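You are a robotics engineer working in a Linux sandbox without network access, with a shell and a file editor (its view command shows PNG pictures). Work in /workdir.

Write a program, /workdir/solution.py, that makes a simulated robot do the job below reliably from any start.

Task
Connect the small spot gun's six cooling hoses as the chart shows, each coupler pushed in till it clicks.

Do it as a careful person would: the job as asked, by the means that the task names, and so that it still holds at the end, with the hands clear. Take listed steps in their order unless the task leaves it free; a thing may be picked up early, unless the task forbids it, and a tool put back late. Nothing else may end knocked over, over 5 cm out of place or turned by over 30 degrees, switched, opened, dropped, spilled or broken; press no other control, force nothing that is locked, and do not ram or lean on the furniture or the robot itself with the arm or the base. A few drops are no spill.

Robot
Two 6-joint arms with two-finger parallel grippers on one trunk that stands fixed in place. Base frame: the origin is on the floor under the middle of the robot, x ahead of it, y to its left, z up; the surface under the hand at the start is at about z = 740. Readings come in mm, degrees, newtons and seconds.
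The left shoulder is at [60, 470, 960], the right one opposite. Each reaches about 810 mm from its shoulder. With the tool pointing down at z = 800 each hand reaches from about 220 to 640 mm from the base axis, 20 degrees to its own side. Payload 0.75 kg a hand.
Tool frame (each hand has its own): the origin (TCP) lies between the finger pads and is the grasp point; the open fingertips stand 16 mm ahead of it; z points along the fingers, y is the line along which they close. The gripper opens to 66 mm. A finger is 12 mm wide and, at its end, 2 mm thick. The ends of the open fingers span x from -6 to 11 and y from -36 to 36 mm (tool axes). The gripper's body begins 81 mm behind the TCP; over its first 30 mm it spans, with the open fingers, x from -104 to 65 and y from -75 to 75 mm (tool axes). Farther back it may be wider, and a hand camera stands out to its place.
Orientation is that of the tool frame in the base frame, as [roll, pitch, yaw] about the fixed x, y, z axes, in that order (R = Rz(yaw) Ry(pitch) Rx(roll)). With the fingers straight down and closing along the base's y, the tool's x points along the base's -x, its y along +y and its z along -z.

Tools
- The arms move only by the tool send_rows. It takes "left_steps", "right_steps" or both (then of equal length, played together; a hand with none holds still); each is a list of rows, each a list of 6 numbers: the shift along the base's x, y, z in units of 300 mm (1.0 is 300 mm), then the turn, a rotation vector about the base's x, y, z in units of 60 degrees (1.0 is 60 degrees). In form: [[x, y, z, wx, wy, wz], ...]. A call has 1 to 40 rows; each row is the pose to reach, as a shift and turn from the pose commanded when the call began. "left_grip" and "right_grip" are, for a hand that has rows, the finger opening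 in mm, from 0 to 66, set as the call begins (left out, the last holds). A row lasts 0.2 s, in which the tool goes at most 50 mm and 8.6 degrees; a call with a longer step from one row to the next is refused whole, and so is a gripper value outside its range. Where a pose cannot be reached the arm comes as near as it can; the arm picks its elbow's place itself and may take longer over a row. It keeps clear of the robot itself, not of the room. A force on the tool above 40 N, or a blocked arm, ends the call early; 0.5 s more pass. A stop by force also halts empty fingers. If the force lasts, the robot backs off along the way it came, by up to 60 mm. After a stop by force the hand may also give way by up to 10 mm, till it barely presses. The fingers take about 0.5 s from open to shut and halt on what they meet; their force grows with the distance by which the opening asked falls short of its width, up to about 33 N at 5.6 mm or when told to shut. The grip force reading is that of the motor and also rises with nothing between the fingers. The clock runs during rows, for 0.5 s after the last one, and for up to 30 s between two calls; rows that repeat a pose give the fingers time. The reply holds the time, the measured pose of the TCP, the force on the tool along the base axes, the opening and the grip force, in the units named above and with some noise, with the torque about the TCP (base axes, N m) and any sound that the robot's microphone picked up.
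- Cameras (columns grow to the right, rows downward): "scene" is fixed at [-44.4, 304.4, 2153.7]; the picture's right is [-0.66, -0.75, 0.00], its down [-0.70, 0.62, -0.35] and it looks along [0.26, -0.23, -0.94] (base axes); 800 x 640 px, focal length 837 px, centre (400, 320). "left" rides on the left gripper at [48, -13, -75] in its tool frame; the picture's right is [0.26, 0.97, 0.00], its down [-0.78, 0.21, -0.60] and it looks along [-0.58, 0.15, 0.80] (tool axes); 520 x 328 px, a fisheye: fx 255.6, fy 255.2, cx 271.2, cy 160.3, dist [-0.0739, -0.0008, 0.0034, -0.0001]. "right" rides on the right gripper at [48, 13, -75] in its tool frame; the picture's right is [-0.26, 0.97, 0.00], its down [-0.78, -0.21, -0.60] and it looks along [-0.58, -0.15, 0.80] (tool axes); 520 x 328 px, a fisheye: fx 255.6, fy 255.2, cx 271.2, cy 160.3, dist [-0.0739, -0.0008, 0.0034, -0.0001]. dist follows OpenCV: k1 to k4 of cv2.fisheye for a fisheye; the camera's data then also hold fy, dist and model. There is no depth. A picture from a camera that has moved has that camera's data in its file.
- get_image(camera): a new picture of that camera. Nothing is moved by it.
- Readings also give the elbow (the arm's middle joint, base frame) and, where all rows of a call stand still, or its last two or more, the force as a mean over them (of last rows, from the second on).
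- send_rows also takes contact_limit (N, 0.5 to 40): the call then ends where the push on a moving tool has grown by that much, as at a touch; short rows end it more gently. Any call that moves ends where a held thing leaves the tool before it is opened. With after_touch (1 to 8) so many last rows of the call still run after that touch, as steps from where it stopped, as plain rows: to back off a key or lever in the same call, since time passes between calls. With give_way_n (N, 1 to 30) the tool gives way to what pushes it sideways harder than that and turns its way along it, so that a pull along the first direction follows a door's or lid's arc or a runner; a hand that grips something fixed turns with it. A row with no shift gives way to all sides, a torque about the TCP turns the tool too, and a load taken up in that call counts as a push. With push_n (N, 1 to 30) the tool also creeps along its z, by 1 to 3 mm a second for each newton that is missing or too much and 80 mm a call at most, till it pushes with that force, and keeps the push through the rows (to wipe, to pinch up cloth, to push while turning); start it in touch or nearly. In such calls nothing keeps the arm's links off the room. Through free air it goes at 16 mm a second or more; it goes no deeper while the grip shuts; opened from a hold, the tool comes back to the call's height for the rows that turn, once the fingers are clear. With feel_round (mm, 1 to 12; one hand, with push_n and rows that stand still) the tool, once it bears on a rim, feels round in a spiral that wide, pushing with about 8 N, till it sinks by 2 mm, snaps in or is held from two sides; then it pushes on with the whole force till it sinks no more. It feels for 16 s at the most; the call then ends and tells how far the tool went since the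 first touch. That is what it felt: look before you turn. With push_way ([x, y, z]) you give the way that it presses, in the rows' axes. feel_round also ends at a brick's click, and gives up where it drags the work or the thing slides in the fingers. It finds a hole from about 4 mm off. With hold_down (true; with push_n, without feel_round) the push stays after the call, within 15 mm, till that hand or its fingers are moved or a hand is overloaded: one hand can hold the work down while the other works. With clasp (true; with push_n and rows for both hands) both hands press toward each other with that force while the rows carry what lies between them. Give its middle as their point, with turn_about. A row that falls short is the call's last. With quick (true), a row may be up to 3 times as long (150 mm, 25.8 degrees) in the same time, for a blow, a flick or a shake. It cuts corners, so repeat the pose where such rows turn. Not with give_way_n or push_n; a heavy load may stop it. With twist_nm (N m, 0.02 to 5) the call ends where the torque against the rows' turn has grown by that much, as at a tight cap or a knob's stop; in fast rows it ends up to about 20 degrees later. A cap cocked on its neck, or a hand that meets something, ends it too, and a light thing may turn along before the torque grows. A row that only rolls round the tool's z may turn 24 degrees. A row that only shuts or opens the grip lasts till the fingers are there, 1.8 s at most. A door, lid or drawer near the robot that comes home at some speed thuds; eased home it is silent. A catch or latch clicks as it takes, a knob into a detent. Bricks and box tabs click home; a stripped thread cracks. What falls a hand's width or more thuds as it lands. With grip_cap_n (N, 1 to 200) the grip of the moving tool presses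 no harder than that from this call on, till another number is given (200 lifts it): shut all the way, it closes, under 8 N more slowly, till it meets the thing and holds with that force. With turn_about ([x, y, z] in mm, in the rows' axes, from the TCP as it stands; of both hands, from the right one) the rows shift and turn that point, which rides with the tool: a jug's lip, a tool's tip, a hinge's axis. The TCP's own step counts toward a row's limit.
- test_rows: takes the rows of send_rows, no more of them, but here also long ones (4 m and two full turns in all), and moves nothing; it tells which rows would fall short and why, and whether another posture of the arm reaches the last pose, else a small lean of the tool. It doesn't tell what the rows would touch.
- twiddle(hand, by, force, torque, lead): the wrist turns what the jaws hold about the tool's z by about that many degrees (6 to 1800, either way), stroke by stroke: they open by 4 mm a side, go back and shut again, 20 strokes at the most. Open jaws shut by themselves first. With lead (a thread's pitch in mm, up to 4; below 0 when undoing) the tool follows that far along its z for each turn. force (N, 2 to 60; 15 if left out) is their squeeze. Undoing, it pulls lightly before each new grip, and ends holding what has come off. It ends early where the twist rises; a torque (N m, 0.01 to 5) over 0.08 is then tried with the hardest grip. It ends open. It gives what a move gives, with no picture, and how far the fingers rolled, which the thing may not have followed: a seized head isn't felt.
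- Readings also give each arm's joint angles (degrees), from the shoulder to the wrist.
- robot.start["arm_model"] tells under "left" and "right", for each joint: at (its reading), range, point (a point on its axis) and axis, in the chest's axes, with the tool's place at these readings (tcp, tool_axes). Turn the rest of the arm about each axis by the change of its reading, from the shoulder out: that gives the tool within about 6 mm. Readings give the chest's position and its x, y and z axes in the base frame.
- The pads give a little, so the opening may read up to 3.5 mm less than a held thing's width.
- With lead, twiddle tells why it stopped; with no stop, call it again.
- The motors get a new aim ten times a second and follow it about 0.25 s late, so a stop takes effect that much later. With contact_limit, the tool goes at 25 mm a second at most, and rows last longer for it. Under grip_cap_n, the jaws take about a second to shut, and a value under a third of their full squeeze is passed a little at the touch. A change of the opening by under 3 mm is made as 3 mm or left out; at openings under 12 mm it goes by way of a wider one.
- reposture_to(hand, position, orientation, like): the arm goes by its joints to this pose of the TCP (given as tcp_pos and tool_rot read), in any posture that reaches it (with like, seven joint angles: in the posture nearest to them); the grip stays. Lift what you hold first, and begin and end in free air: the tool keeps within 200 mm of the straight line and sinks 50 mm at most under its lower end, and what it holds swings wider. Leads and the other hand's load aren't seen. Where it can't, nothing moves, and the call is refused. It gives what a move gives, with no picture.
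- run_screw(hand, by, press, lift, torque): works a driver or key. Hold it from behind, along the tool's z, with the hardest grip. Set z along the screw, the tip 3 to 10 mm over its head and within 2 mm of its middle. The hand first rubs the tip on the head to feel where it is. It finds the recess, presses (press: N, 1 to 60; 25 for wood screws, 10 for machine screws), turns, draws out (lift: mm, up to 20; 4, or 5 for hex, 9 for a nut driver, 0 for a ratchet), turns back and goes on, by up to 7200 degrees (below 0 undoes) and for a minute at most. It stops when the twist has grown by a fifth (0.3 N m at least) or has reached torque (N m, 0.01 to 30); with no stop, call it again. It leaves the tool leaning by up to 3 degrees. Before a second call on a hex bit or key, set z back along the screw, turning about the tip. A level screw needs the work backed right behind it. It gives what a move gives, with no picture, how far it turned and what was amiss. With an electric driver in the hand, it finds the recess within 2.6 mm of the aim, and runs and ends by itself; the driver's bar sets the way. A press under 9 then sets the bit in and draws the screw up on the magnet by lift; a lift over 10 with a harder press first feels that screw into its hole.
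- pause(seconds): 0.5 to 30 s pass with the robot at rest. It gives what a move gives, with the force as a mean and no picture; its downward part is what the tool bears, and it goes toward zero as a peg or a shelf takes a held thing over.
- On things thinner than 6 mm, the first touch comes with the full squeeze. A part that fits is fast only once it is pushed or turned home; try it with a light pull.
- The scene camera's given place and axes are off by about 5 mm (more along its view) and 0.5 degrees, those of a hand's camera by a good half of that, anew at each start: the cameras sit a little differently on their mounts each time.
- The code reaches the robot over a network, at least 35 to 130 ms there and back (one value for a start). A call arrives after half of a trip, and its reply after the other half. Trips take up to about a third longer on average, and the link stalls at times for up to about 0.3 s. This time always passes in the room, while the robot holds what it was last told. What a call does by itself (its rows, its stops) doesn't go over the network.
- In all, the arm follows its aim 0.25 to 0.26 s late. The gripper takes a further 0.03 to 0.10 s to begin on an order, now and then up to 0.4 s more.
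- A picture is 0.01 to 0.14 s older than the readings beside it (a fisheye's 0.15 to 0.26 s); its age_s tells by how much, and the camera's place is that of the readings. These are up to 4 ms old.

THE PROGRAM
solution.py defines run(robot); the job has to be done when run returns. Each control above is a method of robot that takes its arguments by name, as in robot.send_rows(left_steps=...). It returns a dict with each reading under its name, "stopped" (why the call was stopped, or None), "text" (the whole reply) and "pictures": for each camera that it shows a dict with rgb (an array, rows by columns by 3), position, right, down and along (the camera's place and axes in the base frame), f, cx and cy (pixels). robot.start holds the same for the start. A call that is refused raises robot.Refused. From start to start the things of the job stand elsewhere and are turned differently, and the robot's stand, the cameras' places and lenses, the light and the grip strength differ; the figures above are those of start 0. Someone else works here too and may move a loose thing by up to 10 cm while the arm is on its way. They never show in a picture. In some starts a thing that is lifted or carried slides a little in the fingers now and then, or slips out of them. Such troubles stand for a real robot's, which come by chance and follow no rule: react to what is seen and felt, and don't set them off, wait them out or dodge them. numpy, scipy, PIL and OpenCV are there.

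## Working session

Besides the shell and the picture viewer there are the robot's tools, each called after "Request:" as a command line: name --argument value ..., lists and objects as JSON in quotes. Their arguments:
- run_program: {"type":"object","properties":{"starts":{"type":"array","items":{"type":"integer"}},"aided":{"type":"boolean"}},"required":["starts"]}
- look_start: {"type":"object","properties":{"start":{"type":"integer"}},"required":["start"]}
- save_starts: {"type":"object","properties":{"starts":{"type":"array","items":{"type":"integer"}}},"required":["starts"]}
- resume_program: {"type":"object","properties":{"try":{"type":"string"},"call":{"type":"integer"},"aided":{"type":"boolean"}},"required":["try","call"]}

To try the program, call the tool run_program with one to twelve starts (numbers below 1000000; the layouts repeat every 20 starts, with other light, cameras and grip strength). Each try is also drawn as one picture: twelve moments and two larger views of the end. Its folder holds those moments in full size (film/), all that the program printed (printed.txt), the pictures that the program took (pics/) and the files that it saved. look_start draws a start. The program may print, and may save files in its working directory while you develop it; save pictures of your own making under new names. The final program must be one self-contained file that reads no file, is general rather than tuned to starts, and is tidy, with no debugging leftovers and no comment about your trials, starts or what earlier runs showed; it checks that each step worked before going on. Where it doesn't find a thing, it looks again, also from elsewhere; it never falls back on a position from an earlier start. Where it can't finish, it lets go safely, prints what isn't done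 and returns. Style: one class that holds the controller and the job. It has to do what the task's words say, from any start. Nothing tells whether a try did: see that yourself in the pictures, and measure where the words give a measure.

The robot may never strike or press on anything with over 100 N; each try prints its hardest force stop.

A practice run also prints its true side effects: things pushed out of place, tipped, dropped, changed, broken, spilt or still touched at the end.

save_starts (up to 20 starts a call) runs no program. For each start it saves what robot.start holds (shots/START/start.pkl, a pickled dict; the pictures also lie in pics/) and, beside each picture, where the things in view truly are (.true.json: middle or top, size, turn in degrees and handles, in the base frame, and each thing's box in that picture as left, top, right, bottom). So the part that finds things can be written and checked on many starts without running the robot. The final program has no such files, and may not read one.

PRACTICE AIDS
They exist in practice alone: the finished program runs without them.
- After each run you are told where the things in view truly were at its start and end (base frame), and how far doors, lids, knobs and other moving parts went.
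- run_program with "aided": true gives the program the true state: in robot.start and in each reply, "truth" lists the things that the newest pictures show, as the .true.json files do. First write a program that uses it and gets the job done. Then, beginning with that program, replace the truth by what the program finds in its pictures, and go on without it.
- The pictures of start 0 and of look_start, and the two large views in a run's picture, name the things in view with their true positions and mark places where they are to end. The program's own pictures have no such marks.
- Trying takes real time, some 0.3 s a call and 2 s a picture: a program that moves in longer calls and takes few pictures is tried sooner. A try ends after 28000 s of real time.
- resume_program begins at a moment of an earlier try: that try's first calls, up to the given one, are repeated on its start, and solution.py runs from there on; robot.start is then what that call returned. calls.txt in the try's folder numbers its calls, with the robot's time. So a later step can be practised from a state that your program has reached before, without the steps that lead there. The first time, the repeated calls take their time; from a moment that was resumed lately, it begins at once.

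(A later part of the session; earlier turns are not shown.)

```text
  blue [-47, -45, -35, -35] [[((292, 229), 0.89), ((332, -268), 0.82)], [((260, 145), 0.87), ((288, -352), 0.81)], ['A', ((494, 28), 0.51)]] 
  red [-42, -32, -30, -29] [['B', '4'], [((444, -342), 0.86), ((461, 154), 0.72)], [((486, -374), 0.82), ((478, 124), 0.82)]] 
== 22 t=687 real=923 (73, 'left', 'blue', array([423. ,  37.9]), 'yaw', -15, 'behind', 65, 'tilt', 20, 'gc', 38, '->', None, array([343.8,  76.6]))
  hover: reg [-19.1   8.8   3.8] 0.92 fit [-19.1   9.    3.8] [-0.  0. -2.] 0.5
  near: fit [-19.    9.3   3.9] [-0.   0.  -1.9] 0.5
   at [-1.   0.4  7. ] [-8.9, 12.3, 4.0]
   at [ 1.4 -1.8  3.9] [-3.5, 3.9, 4.9]
   at [-1.7  1.3 -2.7] [-9.0, 12.6, 4.0]
  width 0.0 27.7
  FAILED
  blue [-45, -33, -32, -32] [[((292, 229), 0.88), ((332, -268), 0.82)], [((260, 146), 0.87), ((288, -352), 0.81)], ['A']] 
  red [-42, -32, -32, -29] [['B', '4'], [((444, -342), 0.86), ((461, 154), 0.73)], [((486, -374), 0.83), ((478, 124), 0.82)]] 
== 23 t=712 real=954 (74, 'left', 'blue', array([389.8,  50.4]), 'yaw', -20, 'behind', 95, 'tilt', 20, 'gc', 40, '->', None, array([332.7, 105.1]))
  hover: reg [-20.    3.1   3.8] 0.91 fit [-19.9   3.5   3.9] [-0.  0.  0.] 0.5
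  near: fit [-19.6   4.2   4. ] [-0.   0.  -0.2] 0.5
   at [-3.7  0.   6. ] [-7.4, 9.2, 4.4]
   at [-1.2  0.5  1.6] [-8.2, 10.8, 4.9]
   at [0.4 0.6 0. ] [-6.5, 12.6, 4.8]
  width 0.7 20.3
  FAILED
  blue [-47, -45, -35, -35] [[((292, 228), 0.89), ((332, -268), 0.8)], [((260, 146), 0.87), ((288, -352), 0.8)], ['A', ((494, 28), 0.51)]] 
  red [-42, -33, -30, -30] [['B', '4'], [((444, -342), 0.87), ((461, 154), 0.72)], [((486, -374), 0.83), ((479, 124), 0.82)]] 
== 24 t=736 real=982 (77, 'left', 'blue', array([367.6,  59.1]), 'yaw', -22, 'behind', 125, 'tilt', 20, 'gc', 42, '->', None, array([329.8, 120.6]))
  hover: reg [-14.8  -0.4   3.9] 0.89 fit [-15.1  -1.    5.5] [ 0.   0.  -3.9] 0.56
  near: fit [-15.1  -1.1   6.1] [ 0.   0.  -6.9] 0.31
  FAILED
  blue [-46, -44, -34, -34] [[((292, 229), 0.89), ((332, -268), 0.79)], [((260, 146), 0.87), ((288, -352), 0.81)], ['A', ((494, 28), 0.51)]] 
  red [-42, -32, -30, -29] [['B', '4'], [((444, -342), 0.86), ((461, 154), 0.73)], [((486, -374), 0.82), ((478, 124), 0.82)]] 
== 25 t=755 real=1003 (73, 'left', 'blue', array([408.4,  43.3]), 'yaw', -18, 'behind', 80, 'tilt', 20, 'gc', 38, '->', None, array([337.9,  90.6]))

start 3: the program ran to its end; ended at 985 s after 539 calls; force stops 17, the hardest at 41 N; side effects: none; picture: runs/018_start3/film.png
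truly, at the start (base frame, mm): blue cooling hose middle [217.0, -77.0, 745.0]; blue hose coupler middle [219.0, 173.0, 748.0], turned 0.0 degrees; blue hose coupler middle [216.0, -327.0, 748.0], turned 0.0 degrees; blue cooling hose middle [314.0, 141.0, 745.0]; blue hose coupler middle [359.0, 387.0, 748.0], turned -10.0 degrees; blue hose coupler middle [268.0, -104.0, 748.0], turned -10.0 degrees; blue cooling hose middle [423.0, -110.0, 748.0]; blue hose coupler middle [479.0, 133.0, 748.0], turned 170.0 degrees; blue hose coupler middle [381.0, -355.0, 748.0], turned -5.0 degrees; red cooling hose middle [443.0, 140.0, 745.0]; red hose coupler middle [454.0, 390.0, 748.0], turned -2.0 degrees; red hose coupler middle [453.0, -109.0, 748.0], turned 14.0 degrees; red cooling hose middle [346.0, -44.0, 745.0]; red hose coupler middle [366.0, 206.0, 748.0], turned -4.0 degrees; red hose coupler middle [326.0, -293.0, 748.0], turned -4.0 degrees; red cooling hose middle [401.0, 21.0, 747.0]
truly, at the end (base frame, mm): blue cooling hose middle [217.0, -77.0, 745.0]; blue hose coupler middle [220.0, 173.0, 749.0], turned 179.0 degrees; blue hose coupler middle [216.0, -327.0, 749.0], turned 180.0 degrees; blue cooling hose middle [356.0, 142.0, 776.0]; blue hose coupler middle [472.0, 255.0, 802.0], turned -12.0 degrees; blue hose coupler middle [472.0, 89.0, 802.0], turned -90.0 degrees; blue cooling hose middle [350.0, -52.0, 772.0]; blue hose coupler middle [470.0, 54.0, 801.0], turned -61.0 degrees; blue hose coupler middle [470.0, -155.0, 802.0], turned 93.0 degrees; red cooling hose middle [291.0, -208.0, 762.0]; red hose coupler middle [238.0, 10.0, 749.0], turned 173.0 degrees; red hose coupler middle [472.0, -321.0, 802.0], turned 89.0 degrees; red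 cooling hose middle [345.0, -122.0, 776.0]; red hose coupler middle [472.0, -54.0, 802.0], turned -91.0 degrees; red hose coupler middle [472.0, -191.0, 802.0], turned -90.0 degrees; red cooling hose middle [353.0, 107.0, 776.0]
6, -61, -60, 11] [[((225, -323), 0.92), ((230, 175), 0.89)], ['C', '2'], ['A', '1']] 
  red [-81, -65, 36, 108] [['F', ((254, 8), 0.94)], ['D', '5'], ['B', '4']] 
== 22 t=903 real=1420 (16, 'right', 'red', array([254. ,   8.5]), 'yaw', 78, 'behind', 0, 'tilt', 20, 'gc', 16, '->', '6', 0)
  hover: reg [-14.   10.1  -1.4] 0.84 fit [-13.6   7.4  -1.6] [-0.  -2.9  1.9] 0.81
  near: fit [-14.4   6.7  -0.7] [-0.  -2.8  2.3] 0.79
   !! 915.0 right ['right hand out of reach, approached as far as the arm can: row 1 (row 1: th']
   at [-5.6 -1.4 12.3] [-2.5, -10.5, 4.2]
   !! 915.8 right ['right hand out of reach, approached as far as the arm can: row 1 (row 1: th']
   at [-5.3 -1.4 12.4] [-2.8, -9.9, 4.2]
   !! 916.6 right ['right hand out of reach, approached as far as the arm can: row 1 (row 1: th']
   at [-5.1 -1.4 12.5] [-2.0, -8.6, 5.2]
  width 0.0 25.6
  FAILED
  blue [-76, -62, -61, 10] [[((225, -323), 0.92), ((230, 175), 0.89)], ['C', '2'], ['A', '1']] 
  red [-82, -66, 35, 108] [['F', ((249, 10), 0.95)], ['D', '5'], ['B', '4']] 
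== 23 t=927 real=1441 (33, 'right', 'red', array([249. ,  10.5]), 'yaw', 83, 'behind', 0, 'tilt', 12, 'gc', 33, '->', '6', 0)
  hover: reg [-14.2   8.4  -1. ] 0.88 fit [-14.7   6.8  -1.7] [ 0.  -3.9  1.4] 0.83
  near: fit [-15.1   6.8  -1.2] [-0.  -4.8  2. ] 0.78
   at [0.8 0.  8. ] [-3.5, -7.7, 4.9]
   !! 939.5 right ['right hand out of reach, approached as far as the arm can: row 1 (row 1: th']
   at [1.1 0.2 8. ] [-2.8, -8.6, 5.6]
   !! 940.3 right ['right hand out of reach, approached as far as the arm can: row 1 (row 1: th']
   at [1.2 0.2 8. ] [-2.2, -6.9, 5.6]
  width 15.4 33.1
  sight: slip [-2.  -0.1 -8.1] [0.  0.8 0.5] 0.73 socket [-12.4   3.1   0.2] [0.2 0.4 0.1] 105 tip [-28.5   0.6  -2.5]
  FAILED
  blue [-77, -62, -61, 10] [[((225, -323), 0.93), ((230, 175), 0.89)], ['C', '2'], ['A', '1']] 
  red [-82, -66, 36, 108] [['F', ((248, 11), 0.93)], ['D', '5'], ['B', '4']] 
== 24 t=968 real=1485 (52, 'right', 'red', array([247.5,  11. ]), 'yaw', 82, 'behind', 0, 'tilt', 20, 'gc', 52, '->', '6', 0)
   !! 976.5 right ["stopped in row 27 (right hand): the arm was blocked (arm near the robot's b"]
  FAILED
  blue [-76, -62, -60, 10] [[((225, -323), 0.93), ((230, 175), 0.89)], ['C', '2'], ['A', '1']] 
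  red [-81, -65, 37, 108] [['F', ((248, 11), 0.93)], ['D', '5'], ['B', '4']] 
== 25 t=985 real=1498 (56, 'right', 'red', array([ 258.3, -205.8]), 'yaw', 117, 'behind', 215, 'tilt', 20, 'gc', 17, '->', None, array([ 337.6, -280.5]))

start 4: the program ran to its end; ended at 836 s after 407 calls; force stops 27, the hardest at 56 N; side effects: gh blue hose is still touched; picture: runs/018_start4/film.png
truly, at the start (base frame, mm): blue cooling hose middle [238.0, -33.0, 745.0]; blue hose coupler middle [213.0, 216.0, 748.0], turned 6.0 degrees; blue hose coupler middle [263.0, -282.0, 748.0], turned 6.0 degrees; blue cooling hose middle [255.0, 111.0, 745.0]; blue hose coupler middle [232.0, 360.0, 748.0], turned 5.0 degrees; blue hose coupler middle [277.0, -139.0, 748.0], turned 5.0 degrees; blue cooling hose middle [351.0, -161.0, 745.0]; blue hose coupler middle [302.0, 84.0, 748.0], turned 8.0 degrees; blue hose coupler middle [404.0, -405.0, 748.0], turned 7.0 degrees; red cooling hose middle [372.0, -71.0, 747.0]; red hose coupler middle [431.0, 171.0, 748.0], turned -11.0 degrees; red hose coupler middle [301.0, -310.0, 749.0], turned 168.0 degrees; red cooling hose middle [352.0, 31.0, 748.0]; red hose coupler middle [314.0, 278.0, 748.0], turned 7.0 degrees; red hose coupler middle [400.0, -214.0, 749.0], turned -75.0 degrees; red cooling hose middle [464.0, 138.0, 745.0]
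truly, at the end (base frame, mm): blue cooling hose middle [302.0, -337.0, 854.0]; blue hose coupler middle [167.0, -351.0, 726.0], turned -115.0 degrees; blue hose coupler middle [468.0, -286.0, 803.0], turned -1.0 degrees; blue cooling hose middle [250.0, 111.0, 745.0]; blue hose coupler middle [234.0, 360.0, 749.0], turned -175.0 degrees; blue hose coupler middle [276.0, -137.0, 749.0], turned 12.0 degrees; blue cooling hose middle [351.0, -58.0, 773.0]; blue hose coupler middle [471.0, 54.0, 802.0], turned -93.0 degrees; blue hose coupler middle [472.0, -155.0, 802.0], turned -90.0 degrees; red cooling hose middle [354.0, -97.0, 776.0]; red hose coupler middle [472.0, -54.0, 802.0], turned -91.0 degrees; red hose coupler middle [472.0, -191.0, 802.0], turned -90.0 degrees; red cooling hose middle [293.0, 10.0, 755.0]; red hose coupler middle [254.0, 256.0, 749.0], turned 1.0 degrees; red hose coupler middle [352.0, -231.0, 748.0], turned -164.0 degrees; red cooling hose middle [464.0, 138.0, 745.0]

   !! 806.1 right ['right hand out of reach, approached as far as the arm can: row 2 (row 2: th']
   !! 810.9 right ['stopped in row 5 (right hand): the force on the tool passed its limit at 54']
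   !! 812.1 right ['stopped in row 3 (right hand): the force on the tool passed its limit at 44']
   !! 813.2 right ['stopped in row 3 (right hand): the force on the tool passed its limit at 42']
  blue [-23, -12, -11, 39] [['2', 'C'], [((280, -128), 0.82), ((238, 372), 0.88)], ['E']] 
  red [-47, -39, -34, -33] [[((258, 266), 0.92), ((356, -222), 0.91)], ['D', '5'], [((416, -96), 0.88), ((530, 392), 0.71)]] 
== 23 t=813 real=1130 (84, 'right', 'blue', array([ 231.9, -581. ]), 'yaw', -118, 'behind', 65, 'tilt', 20, 'gc', 5, '->', None, array([ 330.1, -400.9]))
   !! 818.1 right ['stopped in row 6 (right hand): the force on the tool passed its limit at 40']
   !! 821.0 right ['stopped in row 3 (right hand): the force on the tool passed its limit at 51']
  FAILED
   !! 822.1 right ['stopped in row 3 (right hand): the force on the tool passed its limit at 55']
   !! 823.3 right ['stopped in row 3 (right hand): the force on the tool passed its limit at 46']
   !! 824.6 right ['stopped in row 3 (right hand): the force on the tool passed its limit at 50']
  blue [-21, -10, -9, 37] [['2', 'C'], [((280, -128), 0.82), ((238, 372), 0.88)], ['E']] 
  red [-48, -40, -35, -33] [[((258, 266), 0.92), ((356, -222), 0.91)], ['D', '5'], [((416, -96), 0.88), ((530, 392), 0.71)]] 
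== 24 t=825 real=1158 (83, 'right', 'blue', array([ 211.6, -602.8]), 'yaw', -122, 'behind', 50, 'tilt', 20, 'gc', 4, '->', None, array([ 299.7, -399.4]))
   !! 829.3 right ['stopped in row 4 (right hand): the force on the tool passed its limit at 40']
   !! 832.2 right ['stopped in row 3 (right hand): the force on the tool passed its limit at 56']
  FAILED
   !! 833.5 right ['stopped in row 4 (right hand): the force on the tool passed its limit at 46']
   !! 834.7 right ['stopped in row 3 (right hand): the force on the tool passed its limit at 50']
   !! 835.9 right ['stopped in row 4 (right hand): the force on the tool passed its limit at 50']
  blue [-18, -8, -6, 41] [['2', 'C'], [((280, -128), 0.8), ((238, 372), 0.87)], ['E']] 
  red [-47, -39, -34, -32] [[((258, 266), 0.92), ((356, -222), 0.91)], ['D', '5'], [((416, -96), 0.88), ((530, 392), 0.71)]] 
== 25 t=836 real=1183 (86, 'right', 'blue', array([ 233.7, -564.7]), 'yaw', -125, 'behind', 95, 'tilt', 20, 'gc', 8, '->', None, array([ 339.3, -421. ]))

start 5: the program ran to its end; ended at 955 s after 513 calls; force stops 26, the hardest at 49 N; side effects: none; picture: runs/018_start5/film.png
truly, at the start (base frame, mm): blue cooling hose middle [310.0, -26.0, 749.0]; blue hose coupler middle [389.0, 205.0, 749.0], turned 154.0 degrees; blue hose coupler middle [296.0, -273.0, 748.0], turned 0.0 degrees; blue cooling hose middle [297.0, 171.0, 745.0]; blue hose coupler middle [272.0, 420.0, 748.0], turned 1.0 degrees; blue hose coupler middle [323.0, -77.0, 748.0], turned 3.0 degrees; blue cooling hose middle [351.0, -13.0, 745.0]; blue hose coupler middle [357.0, 237.0, 748.0], turned 6.0 degrees; blue hose coupler middle [347.0, -263.0, 748.0], turned 1.0 degrees; red cooling hose middle [406.0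, 184.0, 745.0]; red hose coupler middle [420.0, 434.0, 748.0], turned -2.0 degrees; red hose coupler middle [392.0, -65.0, 748.0], turned -3.0 degrees; red cooling hose middle [471.0, -109.0, 745.0]; red hose coupler middle [486.0, 140.0, 748.0], turned 15.0 degrees; red hose coupler middle [427.0, -355.0, 748.0], turned -12.0 degrees; red cooling hose middle [436.0, -113.0, 747.0]
truly, at the end (base frame, mm): blue cooling hose middle [403.0, -26.0, 793.0]; blue hose coupler middle [522.0, 104.0, 801.0], turned -87.0 degrees; blue hose coupler middle [521.0, -105.0, 802.0], turned 109.0 degrees; blue cooling hose middle [295.0, 129.0, 745.0]; blue hose coupler middle [274.0, 378.0, 749.0], turned -173.0 degrees; blue hose coupler middle [303.0, -121.0, 749.0], turned 2.0 degrees; blue cooling hose middle [416.0, -75.0, 779.0]; blue hose coupler middle [522.0, 68.0, 802.0], turned -89.0 degrees; blue hose coupler middle [522.0, -235.0, 802.0], turned -174.0 degrees; red cooling hose middle [397.0, 195.0, 745.0]; red hose coupler middle [422.0, 444.0, 749.0], turned -6.0 degrees; red hose coupler middle [378.0, -54.0, 749.0], turned 176.0 degrees; red cooling hose middle [393.0, -62.0, 781.0]; red hose coupler middle [522.0, -4.0, 802.0], turned -90.0 degrees; red hose coupler middle [521.0, -141.0, 801.0], turned 152.0 degrees; red cooling hose middle [402.0, 144.0, 783.0]
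 p']
  FAILED
  blue [-59, -48, -46, -45] [['C', '2'], ['E', ((356, 164), 0.85)], [((298, -104), 0.88), ((266, 391), 0.78)]] 
  red [-69, -55, -49, 9] [['B', '4'], ['D', '5'], [((376, -50), 0.89), ((416, 443), 0.88)]] 
== 23 t=873 real=1422 (69, 'left', 'blue', array([347.4,  22.1]), 'yaw', 92, 'behind', 140, 'tilt', 0, 'gc', 34, '->', None, array([420.3,  -0.1]))
  hover: reg [ 1.4  1.6 -4.4] 0.72 fit [ 0.3  1.5 -4.6] [-0.   0.   0.2] 0.38
  near: fit [ 0.6  1.5 -5.6] [0.  0.  1.3] 0.4
   at [-1.7 -1.8 10.8] [-1.3, 4.3, 5.5]
   at [-0.7 -0.8  6.7] [0.3, 2.2, 10.4]
   at [-1.3 -1.5  5.1] [7.4, -6.8, 17.3]
  width 6.3 16.6
   !! 902.0 left ['left hand out of reach, approached as far as the arm can: row 5 (row 5: the']
  blue [-68, -56, -54, -54] [['C', '2'], [((296, -119), 0.88), ((266, 377), 0.81)], ['E', ((368, 151), 0.86)]] 
  red [-64, -51, -50, 8] [['B', '4'], ['D', '5'], [((416, 444), 0.88), ((374, -49), 0.69)]] 
== 24 t=908 real=1484 (52, 'left', 'blue', array([368.5, 151. ]), 'yaw', 82, 'behind', 0, 'tilt', 12, 'gc', 46, '->', '3', -16)
  hover: reg [-2.  -1.4 -5. ] 0.85 fit [-1.  -3.5 -5.1] [ 0.  -1.4 -0.9] 0.8
  near: fit [ 0.2 -1.3 -3.7] [ 0.  -0.4 -1.1] 0.78
   at [-0.4  1.3  5.8] [1.6, -3.0, 4.3]
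   at [-0.5  0.4  2.6] [-4.9, 5.0, 3.9]
   at [-0.8 -0.9  0.3] [-0.2, -1.0, 4.7]
  width 15.4 31.4
  sight: slip [1.  0.5 0.5] [-0.   1.   0.5] 0.7 socket [4.6 0.6 3.4] [-0.5 -0.7  0.2] 85 tip [-30.5   1.5  26. ]
  sight: slip [ 1.9 -0.1  0.8] [0.  0.4 0.3] 0.73 socket [5.2 2.2 3.4] [0.1 0.  0.2] 94 tip [-15.   -3.3  -1.1]
   tip [-13.8  -0.1  -1.5] [-13.8, 9.3, 1.1]
   tip [-10.7   0.3   0.7] [-13.6, 10.0, 0.5]
   tip [-8.2  0.5 -0.1] [-14.7, 10.5, 1.0]
   tip [-5.5 -0.5 -0.2] [-14.6, 10.8, 1.8]
   tip [-3.4  0.5 -0.3] [-15.3, 10.3, 1.4]
   tip [-1.  -0.2 -0.5] [-15.3, 11.1, 1.7]
   tip [1.4 0.1 0.7] [-10.8, 7.1, 2.0]
   press 1 [ 3.8 -0.6 -0.9] [-15.0, 10.4, 2.5]  
   press 4 [ 6.4 -0.6 -0.8] [-22.2, 14.4, 3.5]  
   press 8 [ 9.  -0.9 -1.3] [-27.6, 16.9, 2.8]  
   press 13 [11.2 -0.9 -1.8] [-29.9, 15.4, 3.5]  
   !! 945.9 left ['stopped in row 2 (left hand): the force on the tool passed its limit at 40 ']
   press 30 [16.2 -0.9 -2.2] [14.7, -9.2, 1.1] STOP SNAP
  blue [-68, -57, -53, -1] [['C', '2'], ['E', '3'], [((298, -118), 0.9), ((268, 378), 0.77)]] 
  red [-40, 18, 234, 240] [['B', '4'], ['D', '5'], [((416, 444), 0.87)]] 
== 25 t=955 real=1565 (59, 'left', 'blue', array([268.5, 378. ]), 'yaw', 97, 'behind', 0, 'tilt', 20, 'gc', 0, '->', 'A', 0)

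start 6: the program ran to its end; ended at 821 s after 455 calls; force stops 12, the hardest at 40 N; side effects: none; picture: runs/018_start6/film.png
truly, at the start (base frame, mm): blue cooling hose middle [224.0, -25.0, 745.0]; blue hose coupler middle [207.0, 224.0, 748.0], turned 12.0 degrees; blue hose coupler middle [219.0, -274.0, 748.0], turned -1.0 degrees; blue cooling hose middle [254.0, 108.0, 745.0]; blue hose coupler middle [246.0, 358.0, 748.0], turned 7.0 degrees; blue hose coupler middle [255.0, -142.0, 748.0], turned 2.0 degrees; blue cooling hose middle [386.0, -68.0, 745.0]; blue hose coupler middle [455.0, 172.0, 748.0], turned -12.0 degrees; blue hose coupler middle [321.0, -309.0, 748.0], turned -10.0 degrees; red cooling hose middle [312.0, 45.0, 745.0]; red hose coupler middle [292.0, 294.0, 748.0], turned 4.0 degrees; red hose coupler middle [331.0, -204.0, 748.0], turned -179.0 degrees; red cooling hose middle [365.0, -61.0, 748.0]; red hose coupler middle [314.0, 183.0, 748.0], turned 21.0 degrees; red hose coupler middle [389.0, -309.0, 748.0], turned 2.0 degrees; red cooling hose middle [416.0, -24.0, 748.0]
truly, at the end (base frame, mm): blue cooling hose middle [223.0, -25.0, 745.0]; blue hose coupler middle [203.0, 223.0, 749.0], turned 10.0 degrees; blue hose coupler middle [216.0, -274.0, 749.0], turned 178.0 degrees; blue cooling hose middle [347.0, 170.0, 775.0]; blue hose coupler middle [472.0, 256.0, 802.0], turned -90.0 degrees; blue hose coupler middle [472.0, 90.0, 802.0], turned 147.0 degrees; blue cooling hose middle [353.0, -65.0, 772.0]; blue hose coupler middle [472.0, 54.0, 802.0], turned -87.0 degrees; blue hose coupler middle [472.0, -155.0, 802.0], turned -157.0 degrees; red cooling hose middle [354.0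, 102.0, 774.0]; red hose coupler middle [472.0, 220.0, 802.0], turned -75.0 degrees; red hose coupler middle [472.0, -18.0, 802.0], turned -92.0 degrees; red cooling hose middle [351.0, -94.0, 780.0]; red hose coupler middle [471.0, -54.0, 802.0], turned 90.0 degrees; red hose coupler middle [472.0, -191.0, 802.0], turned -32.0 degrees; red cooling hose middle [468.0, 20.0, 746.0]
)]] 
== 22 t=742 real=1031 (0, 'left', 'blue', array([403., 386.]), 'yaw', 35, 'behind', 0, 'tilt', 20, 'gc', 0, '->', 'A', 0)
  hover: reg [ 12.8 -16.2  -3.4] 0.92 fit [  5.9 -22.   -0.7] [-0.  -3.5 -0.6] 0.89
  near: fit [  3.8 -24.3  -1. ] [ 0.  -3.6 -0.8] 0.87
   at [-1.9 -0.9  7. ] [-7.1, 4.1, 6.2]
   at [-1.3  0.2  2.1] [-6.2, 2.0, 6.9]
   at [-0.   1.1 -0.4] [-7.3, 4.7, 5.8]
  width 15.5 32.6
  sight: slip [-2.2  0.1  0.9] [ 0.   2.5 -0.4] 0.64 socket [ -0.2 -18.8   1. ] [ 0.5 -0.1 -1.2] 65 tip [-27.6  -3.5  14.8]
  sight: slip [-2.3 -0.2  1.3] [ 0.   2.6 -0.3] 0.66 socket [ -1.5 -21.1   1.3] [-0.4 -0.  -0.7] 55 tip [-14.1   3.2  -2.5]
   tip [-12.3   1.2  -1.3] [-8.4, 7.4, 1.9]
   tip [-9.2  0.6  1.5] [-7.9, 7.3, 3.6]
   tip [-7.1 -0.8  0.9] [-10.2, 6.1, 2.5]
   tip [-3.7 -0.2 -0.3] [-10.2, 6.7, 2.4]
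   tip [-1.4 -0.4  0.4] [-9.3, 6.4, 2.4]
   tip [ 1.  -1.  -0.1] [-10.4, 7.2, 2.7]
   press 1 [ 3.2  0.5 -0.4] [-10.5, 6.9, 2.5]  
   press 4 [ 4.8  0.7 -0.7] [-14.9, 6.9, 3.6]  
   press 8 [ 8.5  0.8 -0.6] [-17.3, 9.2, 3.0]  
   press 13 [11.   0.7 -0.7] [-27.1, 9.9, 4.7]  
   !! 775.2 left ['stopped in row 2 (left hand): the force on the tool passed its limit at 40 ']
   press 30 [15.3  0.6 -1.3] [-2.2, 0.5, 1.6] STOP SNAP
  blue [-64, -54, -54, 1] [['1', 'A'], ['C', '2'], [((211, -260), 0.79), ((201, 238), 0.79)]] 
  red [-43, -37, -31, -29] [['B', '4'], ['5', 'D'], [((478, -217), 0.84), ((434, 280), 0.64)]] 
== 23 t=783 real=1091 (62, 'right', 'blue', array([ 211. , -260.5]), 'yaw', -93, 'behind', 0, 'tilt', 20, 'gc', 0, '->', 'E', 0)
   !! 794.0 right ["stopped in row 29 (right hand): the arm was blocked (arm near the robot's b"]
  FAILED
  blue [-64, -54, -54, 0] [['1', 'A'], ['C', '2'], [((211, -260), 0.79), ((201, 238), 0.79)]] 
  red [-43, -36, -30, -30] [['B', '4'], ['5', 'D'], [((478, -216), 0.84), ((434, 280), 0.64)]] 
== 24 t=803 real=1108 (67, 'left', 'blue', array([201. , 238.5]), 'yaw', 98, 'behind', 0, 'tilt', 12, 'gc', 1, '->', '3', -8)
   !! 812.5 left ['left hand out of reach, approached as far as the arm can: row 27 (row 27: t', "stopped in row 27 (left hand): the arm was blocked (arm near the robot's bo"]
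  FAILED
  blue [-65, -55, -54, -1] [['1', 'A'], ['C', '2'], [((212, -260), 0.79), ((201, 238), 0.77)]] 
  red [-44, -37, -31, -30] [['B', '4'], ['5', 'D'], [((478, -217), 0.83), ((434, 280), 0.64)]] 
== 25 t=821 real=1129 (78, 'right', 'blue', array([ 211.5, -260. ]), 'yaw', -92, 'behind', 0, 'tilt', 20, 'gc', 16, '->', 'E', 0)

start 7: the program ran to its end; ended at 827 s after 389 calls; force stops 9, the hardest at 51 N; side effects: none; picture: runs/018_start7/film.png
truly, at the start (base frame, mm): blue cooling hose middle [244.0, -104.0, 745.0]; blue hose coupler middle [244.0, 146.0, 748.0], turned 0.0 degrees; blue hose coupler middle [245.0, -354.0, 748.0], turned 0.0 degrees; blue cooling hose middle [272.0, 108.0, 745.0]; blue hose coupler middle [277.0, 358.0, 748.0], turned -1.0 degrees; blue hose coupler middle [268.0, -142.0, 748.0], turned -1.0 degrees; blue cooling hose middle [301.0, -150.0, 745.0]; blue hose coupler middle [311.0, 100.0, 748.0], turned -1.0 degrees; blue hose coupler middle [292.0, -400.0, 748.0], turned -1.0 degrees; red cooling hose middle [468.0, 13.0, 745.0]; red hose coupler middle [475.0, 263.0, 748.0], turned 0.0 degrees; red hose coupler middle [458.0, -237.0, 748.0], turned -2.0 degrees; red cooling hose middle [505.0, -129.0, 747.0]; red hose coupler middle [487.0, 120.0, 748.0], turned 5.0 degrees; red hose coupler middle [522.0, -378.0, 749.0], turned -84.0 degrees; red cooling hose middle [371.0, 99.0, 745.0]
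truly, at the end (base frame, mm): blue cooling hose middle [244.0, -104.0, 745.0]; blue hose coupler middle [237.0, 146.0, 749.0], turned 4.0 degrees; blue hose coupler middle [245.0, -354.0, 749.0], turned -180.0 degrees; blue cooling hose middle [264.0, 109.0, 745.0]; blue hose coupler middle [277.0, 359.0, 749.0], turned -3.0 degrees; blue hose coupler middle [268.0, -140.0, 749.0], turned -177.0 degrees; blue cooling hose middle [293.0, -120.0, 745.0]; blue hose coupler middle [296.0, 130.0, 749.0], turned -3.0 degrees; blue hose coupler middle [294.0, -370.0, 749.0], turned -1.0 degrees; red cooling hose middle [468.0, 13.0, 745.0]; red hose coupler middle [475.0, 263.0, 748.0], turned 0.0 degrees; red hose coupler middle [458.0, -237.0, 748.0], turned -4.0 degrees; red cooling hose middle [505.0, -129.0, 747.0]; red hose coupler middle [487.0, 120.0, 748.0], turned 5.0 degrees; red hose coupler middle [522.0, -378.0, 749.0], turned -84.0 degrees; red cooling hose middle [326.0, 137.0, 766.0]
.62)]] 
== 22 t=728 real=1007 (196, 'left', 'red', array([327.1,  17.1]), 'yaw', -42, 'behind', 95, 'tilt', 0, 'gc', 49, '->', None, array([359.7,   4.5]))
  hover: reg [-2.  -2.3 -8.2] 0.95 fit [-2.2 -2.5 -9. ] [-0.   0.  -3.1] 0.81
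  near: fit [-2.4 -2.7 -9.8] [-0.   0.  -4.3] 0.89
   at [1.2 0.1 8.1] [-4.9, 8.9, 5.1]
   at [ 1.3 -0.   8.1] [-4.3, 6.8, 12.1]
   at [ 1.4 -0.1  8. ] [-10.4, 16.9, 20.6]
  width 6.5 13.4
  blue [-62, -50, -49, -49] [[((250, -356), 0.88), ((239, 144), 0.86)], [((300, -370), 0.91), ((306, 128), 0.86)], [((272, -140), 0.87), ((278, 359), 0.82)]] 
  red [-17, -11, -7, -6] [['B'], [((396, -90), 0.96)], [((462, -236), 0.91), ((476, 266), 0.62)]] 
== 23 t=765 real=1063 (202, 'right', 'red', array([339. , -33.7]), 'yaw', -45, 'behind', 65, 'tilt', 0, 'gc', 47, '->', None, array([337.5, -54.9]))
  hover: reg [ -3.9  -7.7 -14.7] 0.93 fit [ -4.4  -8.2 -16.8] [ 0.  -0.  -1.6] 1.0
  near: fit [ -3.9  -7.8 -17.5] [-0.  -0.  -1.8] 1.0
   at [ 1.8 -0.8 12.5] [-13.7, -23.5, 14.5]
   !! 778.2 right ['stopped in row 3 (right hand): the force on the tool passed its limit at 40']
   at [ 1.7 -1.1 12.5] [0.0, 1.1, 3.9]
   at [ 2.1 -0.2 12.6] [-10.8, -19.7, 26.8]
   !! 783.3 right ['stopped in row 1 (right hand): the force on the tool passed its limit at 47']
  width 29.9 0.0
  FAILED
  blue [-63, -51, -50, -50] [[((250, -356), 0.89), ((239, 144), 0.86)], [((300, -370), 0.91), ((306, 128), 0.87)], [((272, -140), 0.87), ((278, 359), 0.82)]] 
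  red [-16, -10, -9, -6] [['B'], [((397, -90), 0.96)], [((462, -236), 0.9), ((476, 266), 0.62)]] 
== 24 t=792 real=1091 (204, 'left', 'red', array([319.6, -12.5]), 'yaw', -53, 'behind', 95, 'tilt', 0, 'gc', 49, '->', None, array([369.9,  93.8]))
  hover: reg [-2.2 -2.5 -9. ] 0.95 fit [ -2.3  -2.6 -10. ] [-0.  -0.  -1.4] 0.83
  near: fit [ -2.4  -2.7 -10.8] [-0.  -0.  -2.7] 0.86
   at [-1.   0.1  9.1] [-11.8, 21.9, 6.9]
   at [ 0.1 -0.3  9.2] [-4.9, 10.7, 15.9]
   !! 806.6 left ['stopped in row 2 (left hand): the force on the tool passed its limit at 40 ']
   at [ 0.  -0.1  9.2] [6.9, -11.6, 3.0]
  width 6.0 16.4
  blue [-57, -44, -44, -44] [[((250, -356), 0.88), ((239, 144), 0.86)], [((300, -371), 0.91), ((298, 128), 0.85)], [((277, 358), 0.86), ((272, -140), 0.86)]] 
  red [-18, -13, -7, -5] [['B'], [((414, -18), 0.97)], [((462, -236), 0.92), ((476, 266), 0.61)]] 
== 25 t=827 real=1146 (208, 'left', 'red', array([354.9,  13.8]), 'yaw', -30, 'behind', 50, 'tilt', 0, 'gc', 46, '->', None, array([340.8, -12.7]))

start 8: the program ran to its end; ended at 782 s after 460 calls; force stops 25, the hardest at 40 N; side effects: none; picture: runs/018_start8/film.png
truly, at the start (base frame, mm): blue cooling hose middle [280.0, -22.0, 745.0]; blue hose coupler middle [278.0, 228.0, 748.0], turned 0.0 degrees; blue hose coupler middle [281.0, -272.0, 748.0], turned 0.0 degrees; blue cooling hose middle [321.0, 150.0, 745.0]; blue hose coupler middle [311.0, 400.0, 748.0], turned 2.0 degrees; blue hose coupler middle [331.0, -99.0, 748.0], turned 2.0 degrees; blue cooling hose middle [466.0, -14.0, 749.0]; blue hose coupler middle [491.0, 234.0, 750.0], turned 173.0 degrees; blue hose coupler middle [451.0, -263.0, 748.0], turned -3.0 degrees; red cooling hose middle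 [427.0, 209.0, 748.0]; red hose coupler middle [390.0, 455.0, 748.0], turned -1.0 degrees; red hose coupler middle [488.0, -33.0, 749.0], turned -163.0 degrees; red cooling hose middle [478.0, 129.0, 747.0]; red hose coupler middle [521.0, 375.0, 748.0], turned -3.0 degrees; red hose coupler middle [423.0, -115.0, 748.0], turned -9.0 degrees; red cooling hose middle [495.0, 150.0, 745.0]
truly, at the end (base frame, mm): blue cooling hose middle [399.0, 50.0, 781.0]; blue hose coupler middle [522.0, 154.0, 802.0], turned -91.0 degrees; blue hose coupler middle [522.0, -55.0, 802.0], turned -91.0 degrees; blue cooling hose middle [397.0, 272.0, 773.0]; blue hose coupler middle [521.0, 356.0, 802.0], turned -96.0 degrees; blue hose coupler middle [522.0, 190.0, 802.0], turned -88.0 degrees; blue cooling hose middle [416.0, -34.0, 781.0]; blue hose coupler middle [522.0, 118.0, 802.0], turned 91.0 degrees; blue hose coupler middle [522.0, -185.0, 802.0], turned 89.0 degrees; red cooling hose middle [405.0, 202.0, 773.0]; red hose coupler middle [522.0, 320.0, 802.0], turned -90.0 degrees; red hose coupler middle [522.0, 82.0, 802.0], turned -89.0 degrees; red cooling hose middle [403.0, -107.0, 777.0]; red hose coupler middle [522.0, 10.0, 802.0], turned 91.0 degrees; red hose coupler middle [522.0, -221.0, 802.0], turned 90.0 degrees; red cooling hose middle [474.0, 129.0, 745.0]
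 0.5] 116 tip [-22.5  -5.3  15. ]
  sight: slip [-0.5 -0.2  1.7] [ 0.   2.2 -0.4] 0.62 socket [ -6.4 -20.4   3.9] [ 0.   0.1 -0.4] 103 tip [-17.2   1.2  -0.3]
   tip [-14.1   0.1  -0.2] [-7.9, -6.7, 2.7]
   tip [-10.6   0.5  -0.8] [-13.3, -11.1, 1.5]
   tip [-8.5 -0.4  0. ] [-13.3, -11.2, 1.8]
   tip [-5.3  0.2 -0.3] [-13.2, -12.6, 0.7]
   tip [-3.7 -0.6  0.2] [-13.5, -11.7, 2.4]
   tip [-1.2  0.4 -0.5] [-13.4, -11.2, 0.1]
   tip [ 1.4  0.2 -0.2] [-11.0, -9.8, 1.0]
   press 1 [ 3.4 -0.5  0.2] [-14.8, -11.6, 1.7]  
   press 4 [ 5.6  0.  -0.2] [-17.5, -14.4, 2.9]  
   press 8 [ 8.1 -0.1 -0.3] [-19.9, -12.5, 1.3]  
   press 13 [11.6  0.  -0.4] [-31.7, -18.7, 3.5]  
   !! 745.5 right ['stopped in row 2 (right hand): the force on the tool passed its limit at 40']
   press 30 [17.   0.1 -0.4] [12.5, 11.5, 2.3] STOP SNAP
  blue [-84, 202, 204, 205] [['A', '1'], ['2', 'C'], ['E', '3']] 
  red [-59, -48, -46, 8] [['F', '6'], ['B', '4'], [((529, -98), 0.86), ((463, 392), 0.77)]] 
== 17 t=755 real=1130 None
  blue [-84, 202, 205, 206] [['A', '1'], ['2', 'C'], ['E', '3']] 
  red [-60, -49, -46, 8] [['F', '6'], ['B', '4'], [((529, -98), 0.86), ((463, 392), 0.76)]] 
== 18 t=755 real=1137 None
  blue [-84, 202, 204, 205] [['A', '1'], ['2', 'C'], ['E', '3']] 
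  red [-60, -47, -38, 7] [['F', '6'], ['B', '4'], [((529, -98), 0.86), ((463, 392), 0.77)]] 
== 19 t=755 real=1147 None
  blue [-85, 201, 204, 205] [['A', '1'], ['2', 'C'], ['E', '3']] 
  red [-60, -49, -46, 8] [['F', '6'], ['B', '4'], [((529, -98), 0.86), ((463, 392), 0.77)]] 
== 20 t=755 real=1154 None
  blue [-84, 202, 204, 205] [['A', '1'], ['2', 'C'], ['E', '3']] 
  red [-59, -46, -37, 9] [['F', '6'], ['B', '4'], [((529, -98), 0.86), ((463, 392), 0.77)]] 
== 21 t=755 real=1161 None
  blue [-84, 202, 204, 205] [['A', '1'], ['2', 'C'], ['E', '3']] 
  red [-59, -49, -46, 8] [['F', '6'], ['B', '4'], [((529, -98), 0.86), ((463, 392), 0.77)]] 
== 22 t=755 real=1168 None
  blue [-84, 202, 205, 205] [['A', '1'], ['2', 'C'], ['E', '3']] 
  red [-60, -49, -46, 8] [['F', '6'], ['B', '4'], [((529, -98), 0.86), ((463, 392), 0.77)]] 
== 23 t=755 real=1174 None
  blue [-84, 201, 204, 205] [['A', '1'], ['2', 'C'], ['E', '3']] 
  red [-60, -49, -46, 8] [['F', '6'], ['B', '4'], [((529, -98), 0.86), ((463, 392), 0.77)]] 
== 24 t=755 real=1180 None
  blue [-84, 201, 204, 205] [['A', '1'], ['2', 'C'], ['E', '3']] 
  red [-60, -49, -46, 8] [['F', '6'], ['B', '4'], [((529, -98), 0.86), ((463, 392), 0.77)]] 
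== 25 t=755 real=1190 None

start 9: the program ran to its end; ended at 911 s after 490 calls; force stops 19, the hardest at 56 N; side effects: gh red hose b is still touched; picture: runs/018_start9/film.png
truly, at the start (base frame, mm): blue cooling hose middle [251.0, -143.0, 745.0]; blue hose coupler middle [217.0, 105.0, 748.0], turned 8.0 degrees; blue hose coupler middle [286.0, -390.0, 748.0], turned 8.0 degrees; blue cooling hose middle [253.0, 56.0, 745.0]; blue hose coupler middle [234.0, 306.0, 748.0], turned 4.0 degrees; blue hose coupler middle [271.0, -193.0, 748.0], turned 4.0 degrees; blue cooling hose middle [454.0, -168.0, 751.0]; blue hose coupler middle [468.0, 78.0, 748.0], turned -4.0 degrees; blue hose coupler middle [394.0, -408.0, 748.0], turned 144.0 degrees; red cooling hose middle [300.0, 68.0, 745.0]; red hose coupler middle [272.0, 317.0, 748.0], turned 7.0 degrees; red hose coupler middle [328.0, -180.0, 748.0], turned 7.0 degrees; red cooling hose middle [411.0, -145.0, 748.0]; red hose coupler middle [365.0, 100.0, 748.0], turned 14.0 degrees; red hose coupler middle [460.0, -390.0, 749.0], turned -75.0 degrees; red cooling hose middle [441.0, 103.0, 745.0]
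truly, at the end (base frame, mm): blue cooling hose middle [363.0, -134.0, 784.0]; blue hose coupler middle [472.0, 18.0, 802.0], turned -89.0 degrees; blue hose coupler middle [472.0, -285.0, 802.0], turned 115.0 degrees; blue cooling hose middle [231.0, 84.0, 745.0]; blue hose coupler middle [227.0, 333.0, 749.0], turned -8.0 degrees; blue hose coupler middle [252.0, -165.0, 749.0], turned -176.0 degrees; blue cooling hose middle [347.0, 180.0, 764.0]; blue hose coupler middle [473.0, 265.0, 748.0], turned 82.0 degrees; blue hose coupler middle [471.0, 90.0, 802.0], turned 91.0 degrees; red cooling hose middle [347.0, -124.0, 772.0]; red hose coupler middle [472.0, -54.0, 802.0], turned -88.0 degrees; red hose coupler middle [472.0, -191.0, 802.0], turned 105.0 degrees; red cooling hose middle [355.0, 100.0, 770.0]; red hose coupler middle [472.0, 220.0, 801.0], turned 2.0 degrees; red hose coupler middle [472.0, -18.0, 802.0], turned -92.0 degrees; red cooling hose middle [182.0, 221.0, 517.0]
 0.85)], [((266, 55), 0.75)]] 
  red [11, 294, 297, 580] [['B', '4'], ['D', '5']] 
== 23 t=832 real=1283 (0, 'left', 'blue', array([266.,  55.]), 'yaw', -88, 'behind', 0, 'tilt', 20, 'gc', 0, '->', '1', 0)
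  hover: reg [  2.3 -11.8  -4.2] 0.92 fit [ 1.3 -9.3 -4.5] [-0.  -2.7 -0.9] 0.79
  near: fit [ 1.2 -8.4 -3.6] [ 0.  -2.8 -1.6] 0.79
   at [-3.7 -0.   5.1] [-5.8, 10.3, 6.0]
   at [-0.2  0.6  2.4] [-5.8, 11.2, 5.7]
   at [ 0.3 -0.   0.8] [-3.9, 8.0, 6.2]
  width 15.5 33.1
  sight: slip [-1.  -0.3  0.7] [ 0.   0.3 -0.5] 0.54 socket [ 0.7 -4.5 -0.6] [ 0.1 -0.3 -0.2] 79 tip [-25.6  -1.4  17.9]
  sight: slip [-1.8 -0.3  0.7] [-0.   0.1 -0.6] 0.57 socket [-0.2 -4.6 -0.8] [ 0.  -0.   0.2] 116 tip [-14.5   1.8  -0.6]
   tip [-12.    1.    0.1] [-11.7, 14.6, 1.6]
   tip [-9.3 -0.9  0.1] [-12.8, 13.3, 1.5]
   tip [-6.6  1.  -1.3] [-11.2, 12.2, 2.0]
   tip [-3.9  0.1  0.2] [-11.1, 15.2, 2.3]
   tip [-2.  -1.6  0.5] [-12.2, 13.9, 0.7]
   tip [ 0.1 -0.3 -0.3] [-13.0, 13.2, 0.8]
   press 1 [ 3.8  0.9 -0.6] [-12.6, 12.7, 2.1]  
   press 4 [ 5.8  0.4 -0.4] [-18.8, 16.4, 1.9]  
   press 8 [ 8.6  0.7 -0.5] [-19.8, 12.1, 1.9]  
   !! 867.3 left ['stopped in row 2 (left hand): the force on the tool passed its limit at 40 ']
   press 13 [ 8.9  0.5 -0.9] [-6.0, 5.7, 1.1] STOP 
   !! 868.5 left ['stopped in row 3 (left hand): the force on the tool passed its limit at 40 ']
   press 30 [10.4  0.4 -1.4] [-0.9, 1.1, -0.2] STOP 
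   press 13 [10.6  0.5 -1.5] [-21.0, 10.8, 3.0]  
   !! 870.5 left ['stopped in row 2 (left hand): the force on the tool passed its limit at 40 ']
   press 38 [15.6  0.4 -1.3] [8.8, -6.5, -0.4] STOP SNAP
  blue [-54, -40, -39, 29] [['E', '3'], [((250, -160), 0.88), ((226, 337), 0.86)], ['1']] 
  red [14, 297, 297, 580] [['D', '5'], ['B', '4']] 
== 24 t=879 real=1350 (74, 'left', 'blue', array([360.2, 249. ]), 'yaw', 25, 'behind', 200, 'tilt', 20, 'gc', 46, '->', None, array([336.9, 187.4]))
  hover: reg [ 4.8 -5.1 -3.9] 0.79 fit [ 4.8 -5.  -4.3] [ 0.  0. -2.] 0.5
  near: fit [ 4.5 -4.4 -5.2] [-0.  -0.  -2.3] 0.47
   at [-1.9 -0.5  7.5] [-4.0, 3.4, 5.8]
   at [-2.   1.3  2.3] [-10.9, 7.7, 7.8]
   at [-1.4  0.1  2.3] [-15.6, 9.1, 16.4]
  width 6.8 16.6
  blue [-70, -62, -56, -56] [['E', '3'], [((250, -160), 0.88), ((226, 337), 0.86)], ['1', ((470, 268), 0.69)]] 
  red [14, 297, 297, 580] [['D', '5'], ['B', '4']] 
== 25 t=911 real=1409 (42, 'left', 'blue', array([398.1, 278.4]), 'yaw', -1, 'behind', 65, 'tilt', 20, 'gc', 7, '->', None, array([332. , 261.6]))

start 10: the program ran to its end; ended at 918 s after 523 calls; force stops 18, the hardest at 45 N; side effects: none; picture: runs/018_start10/film.png
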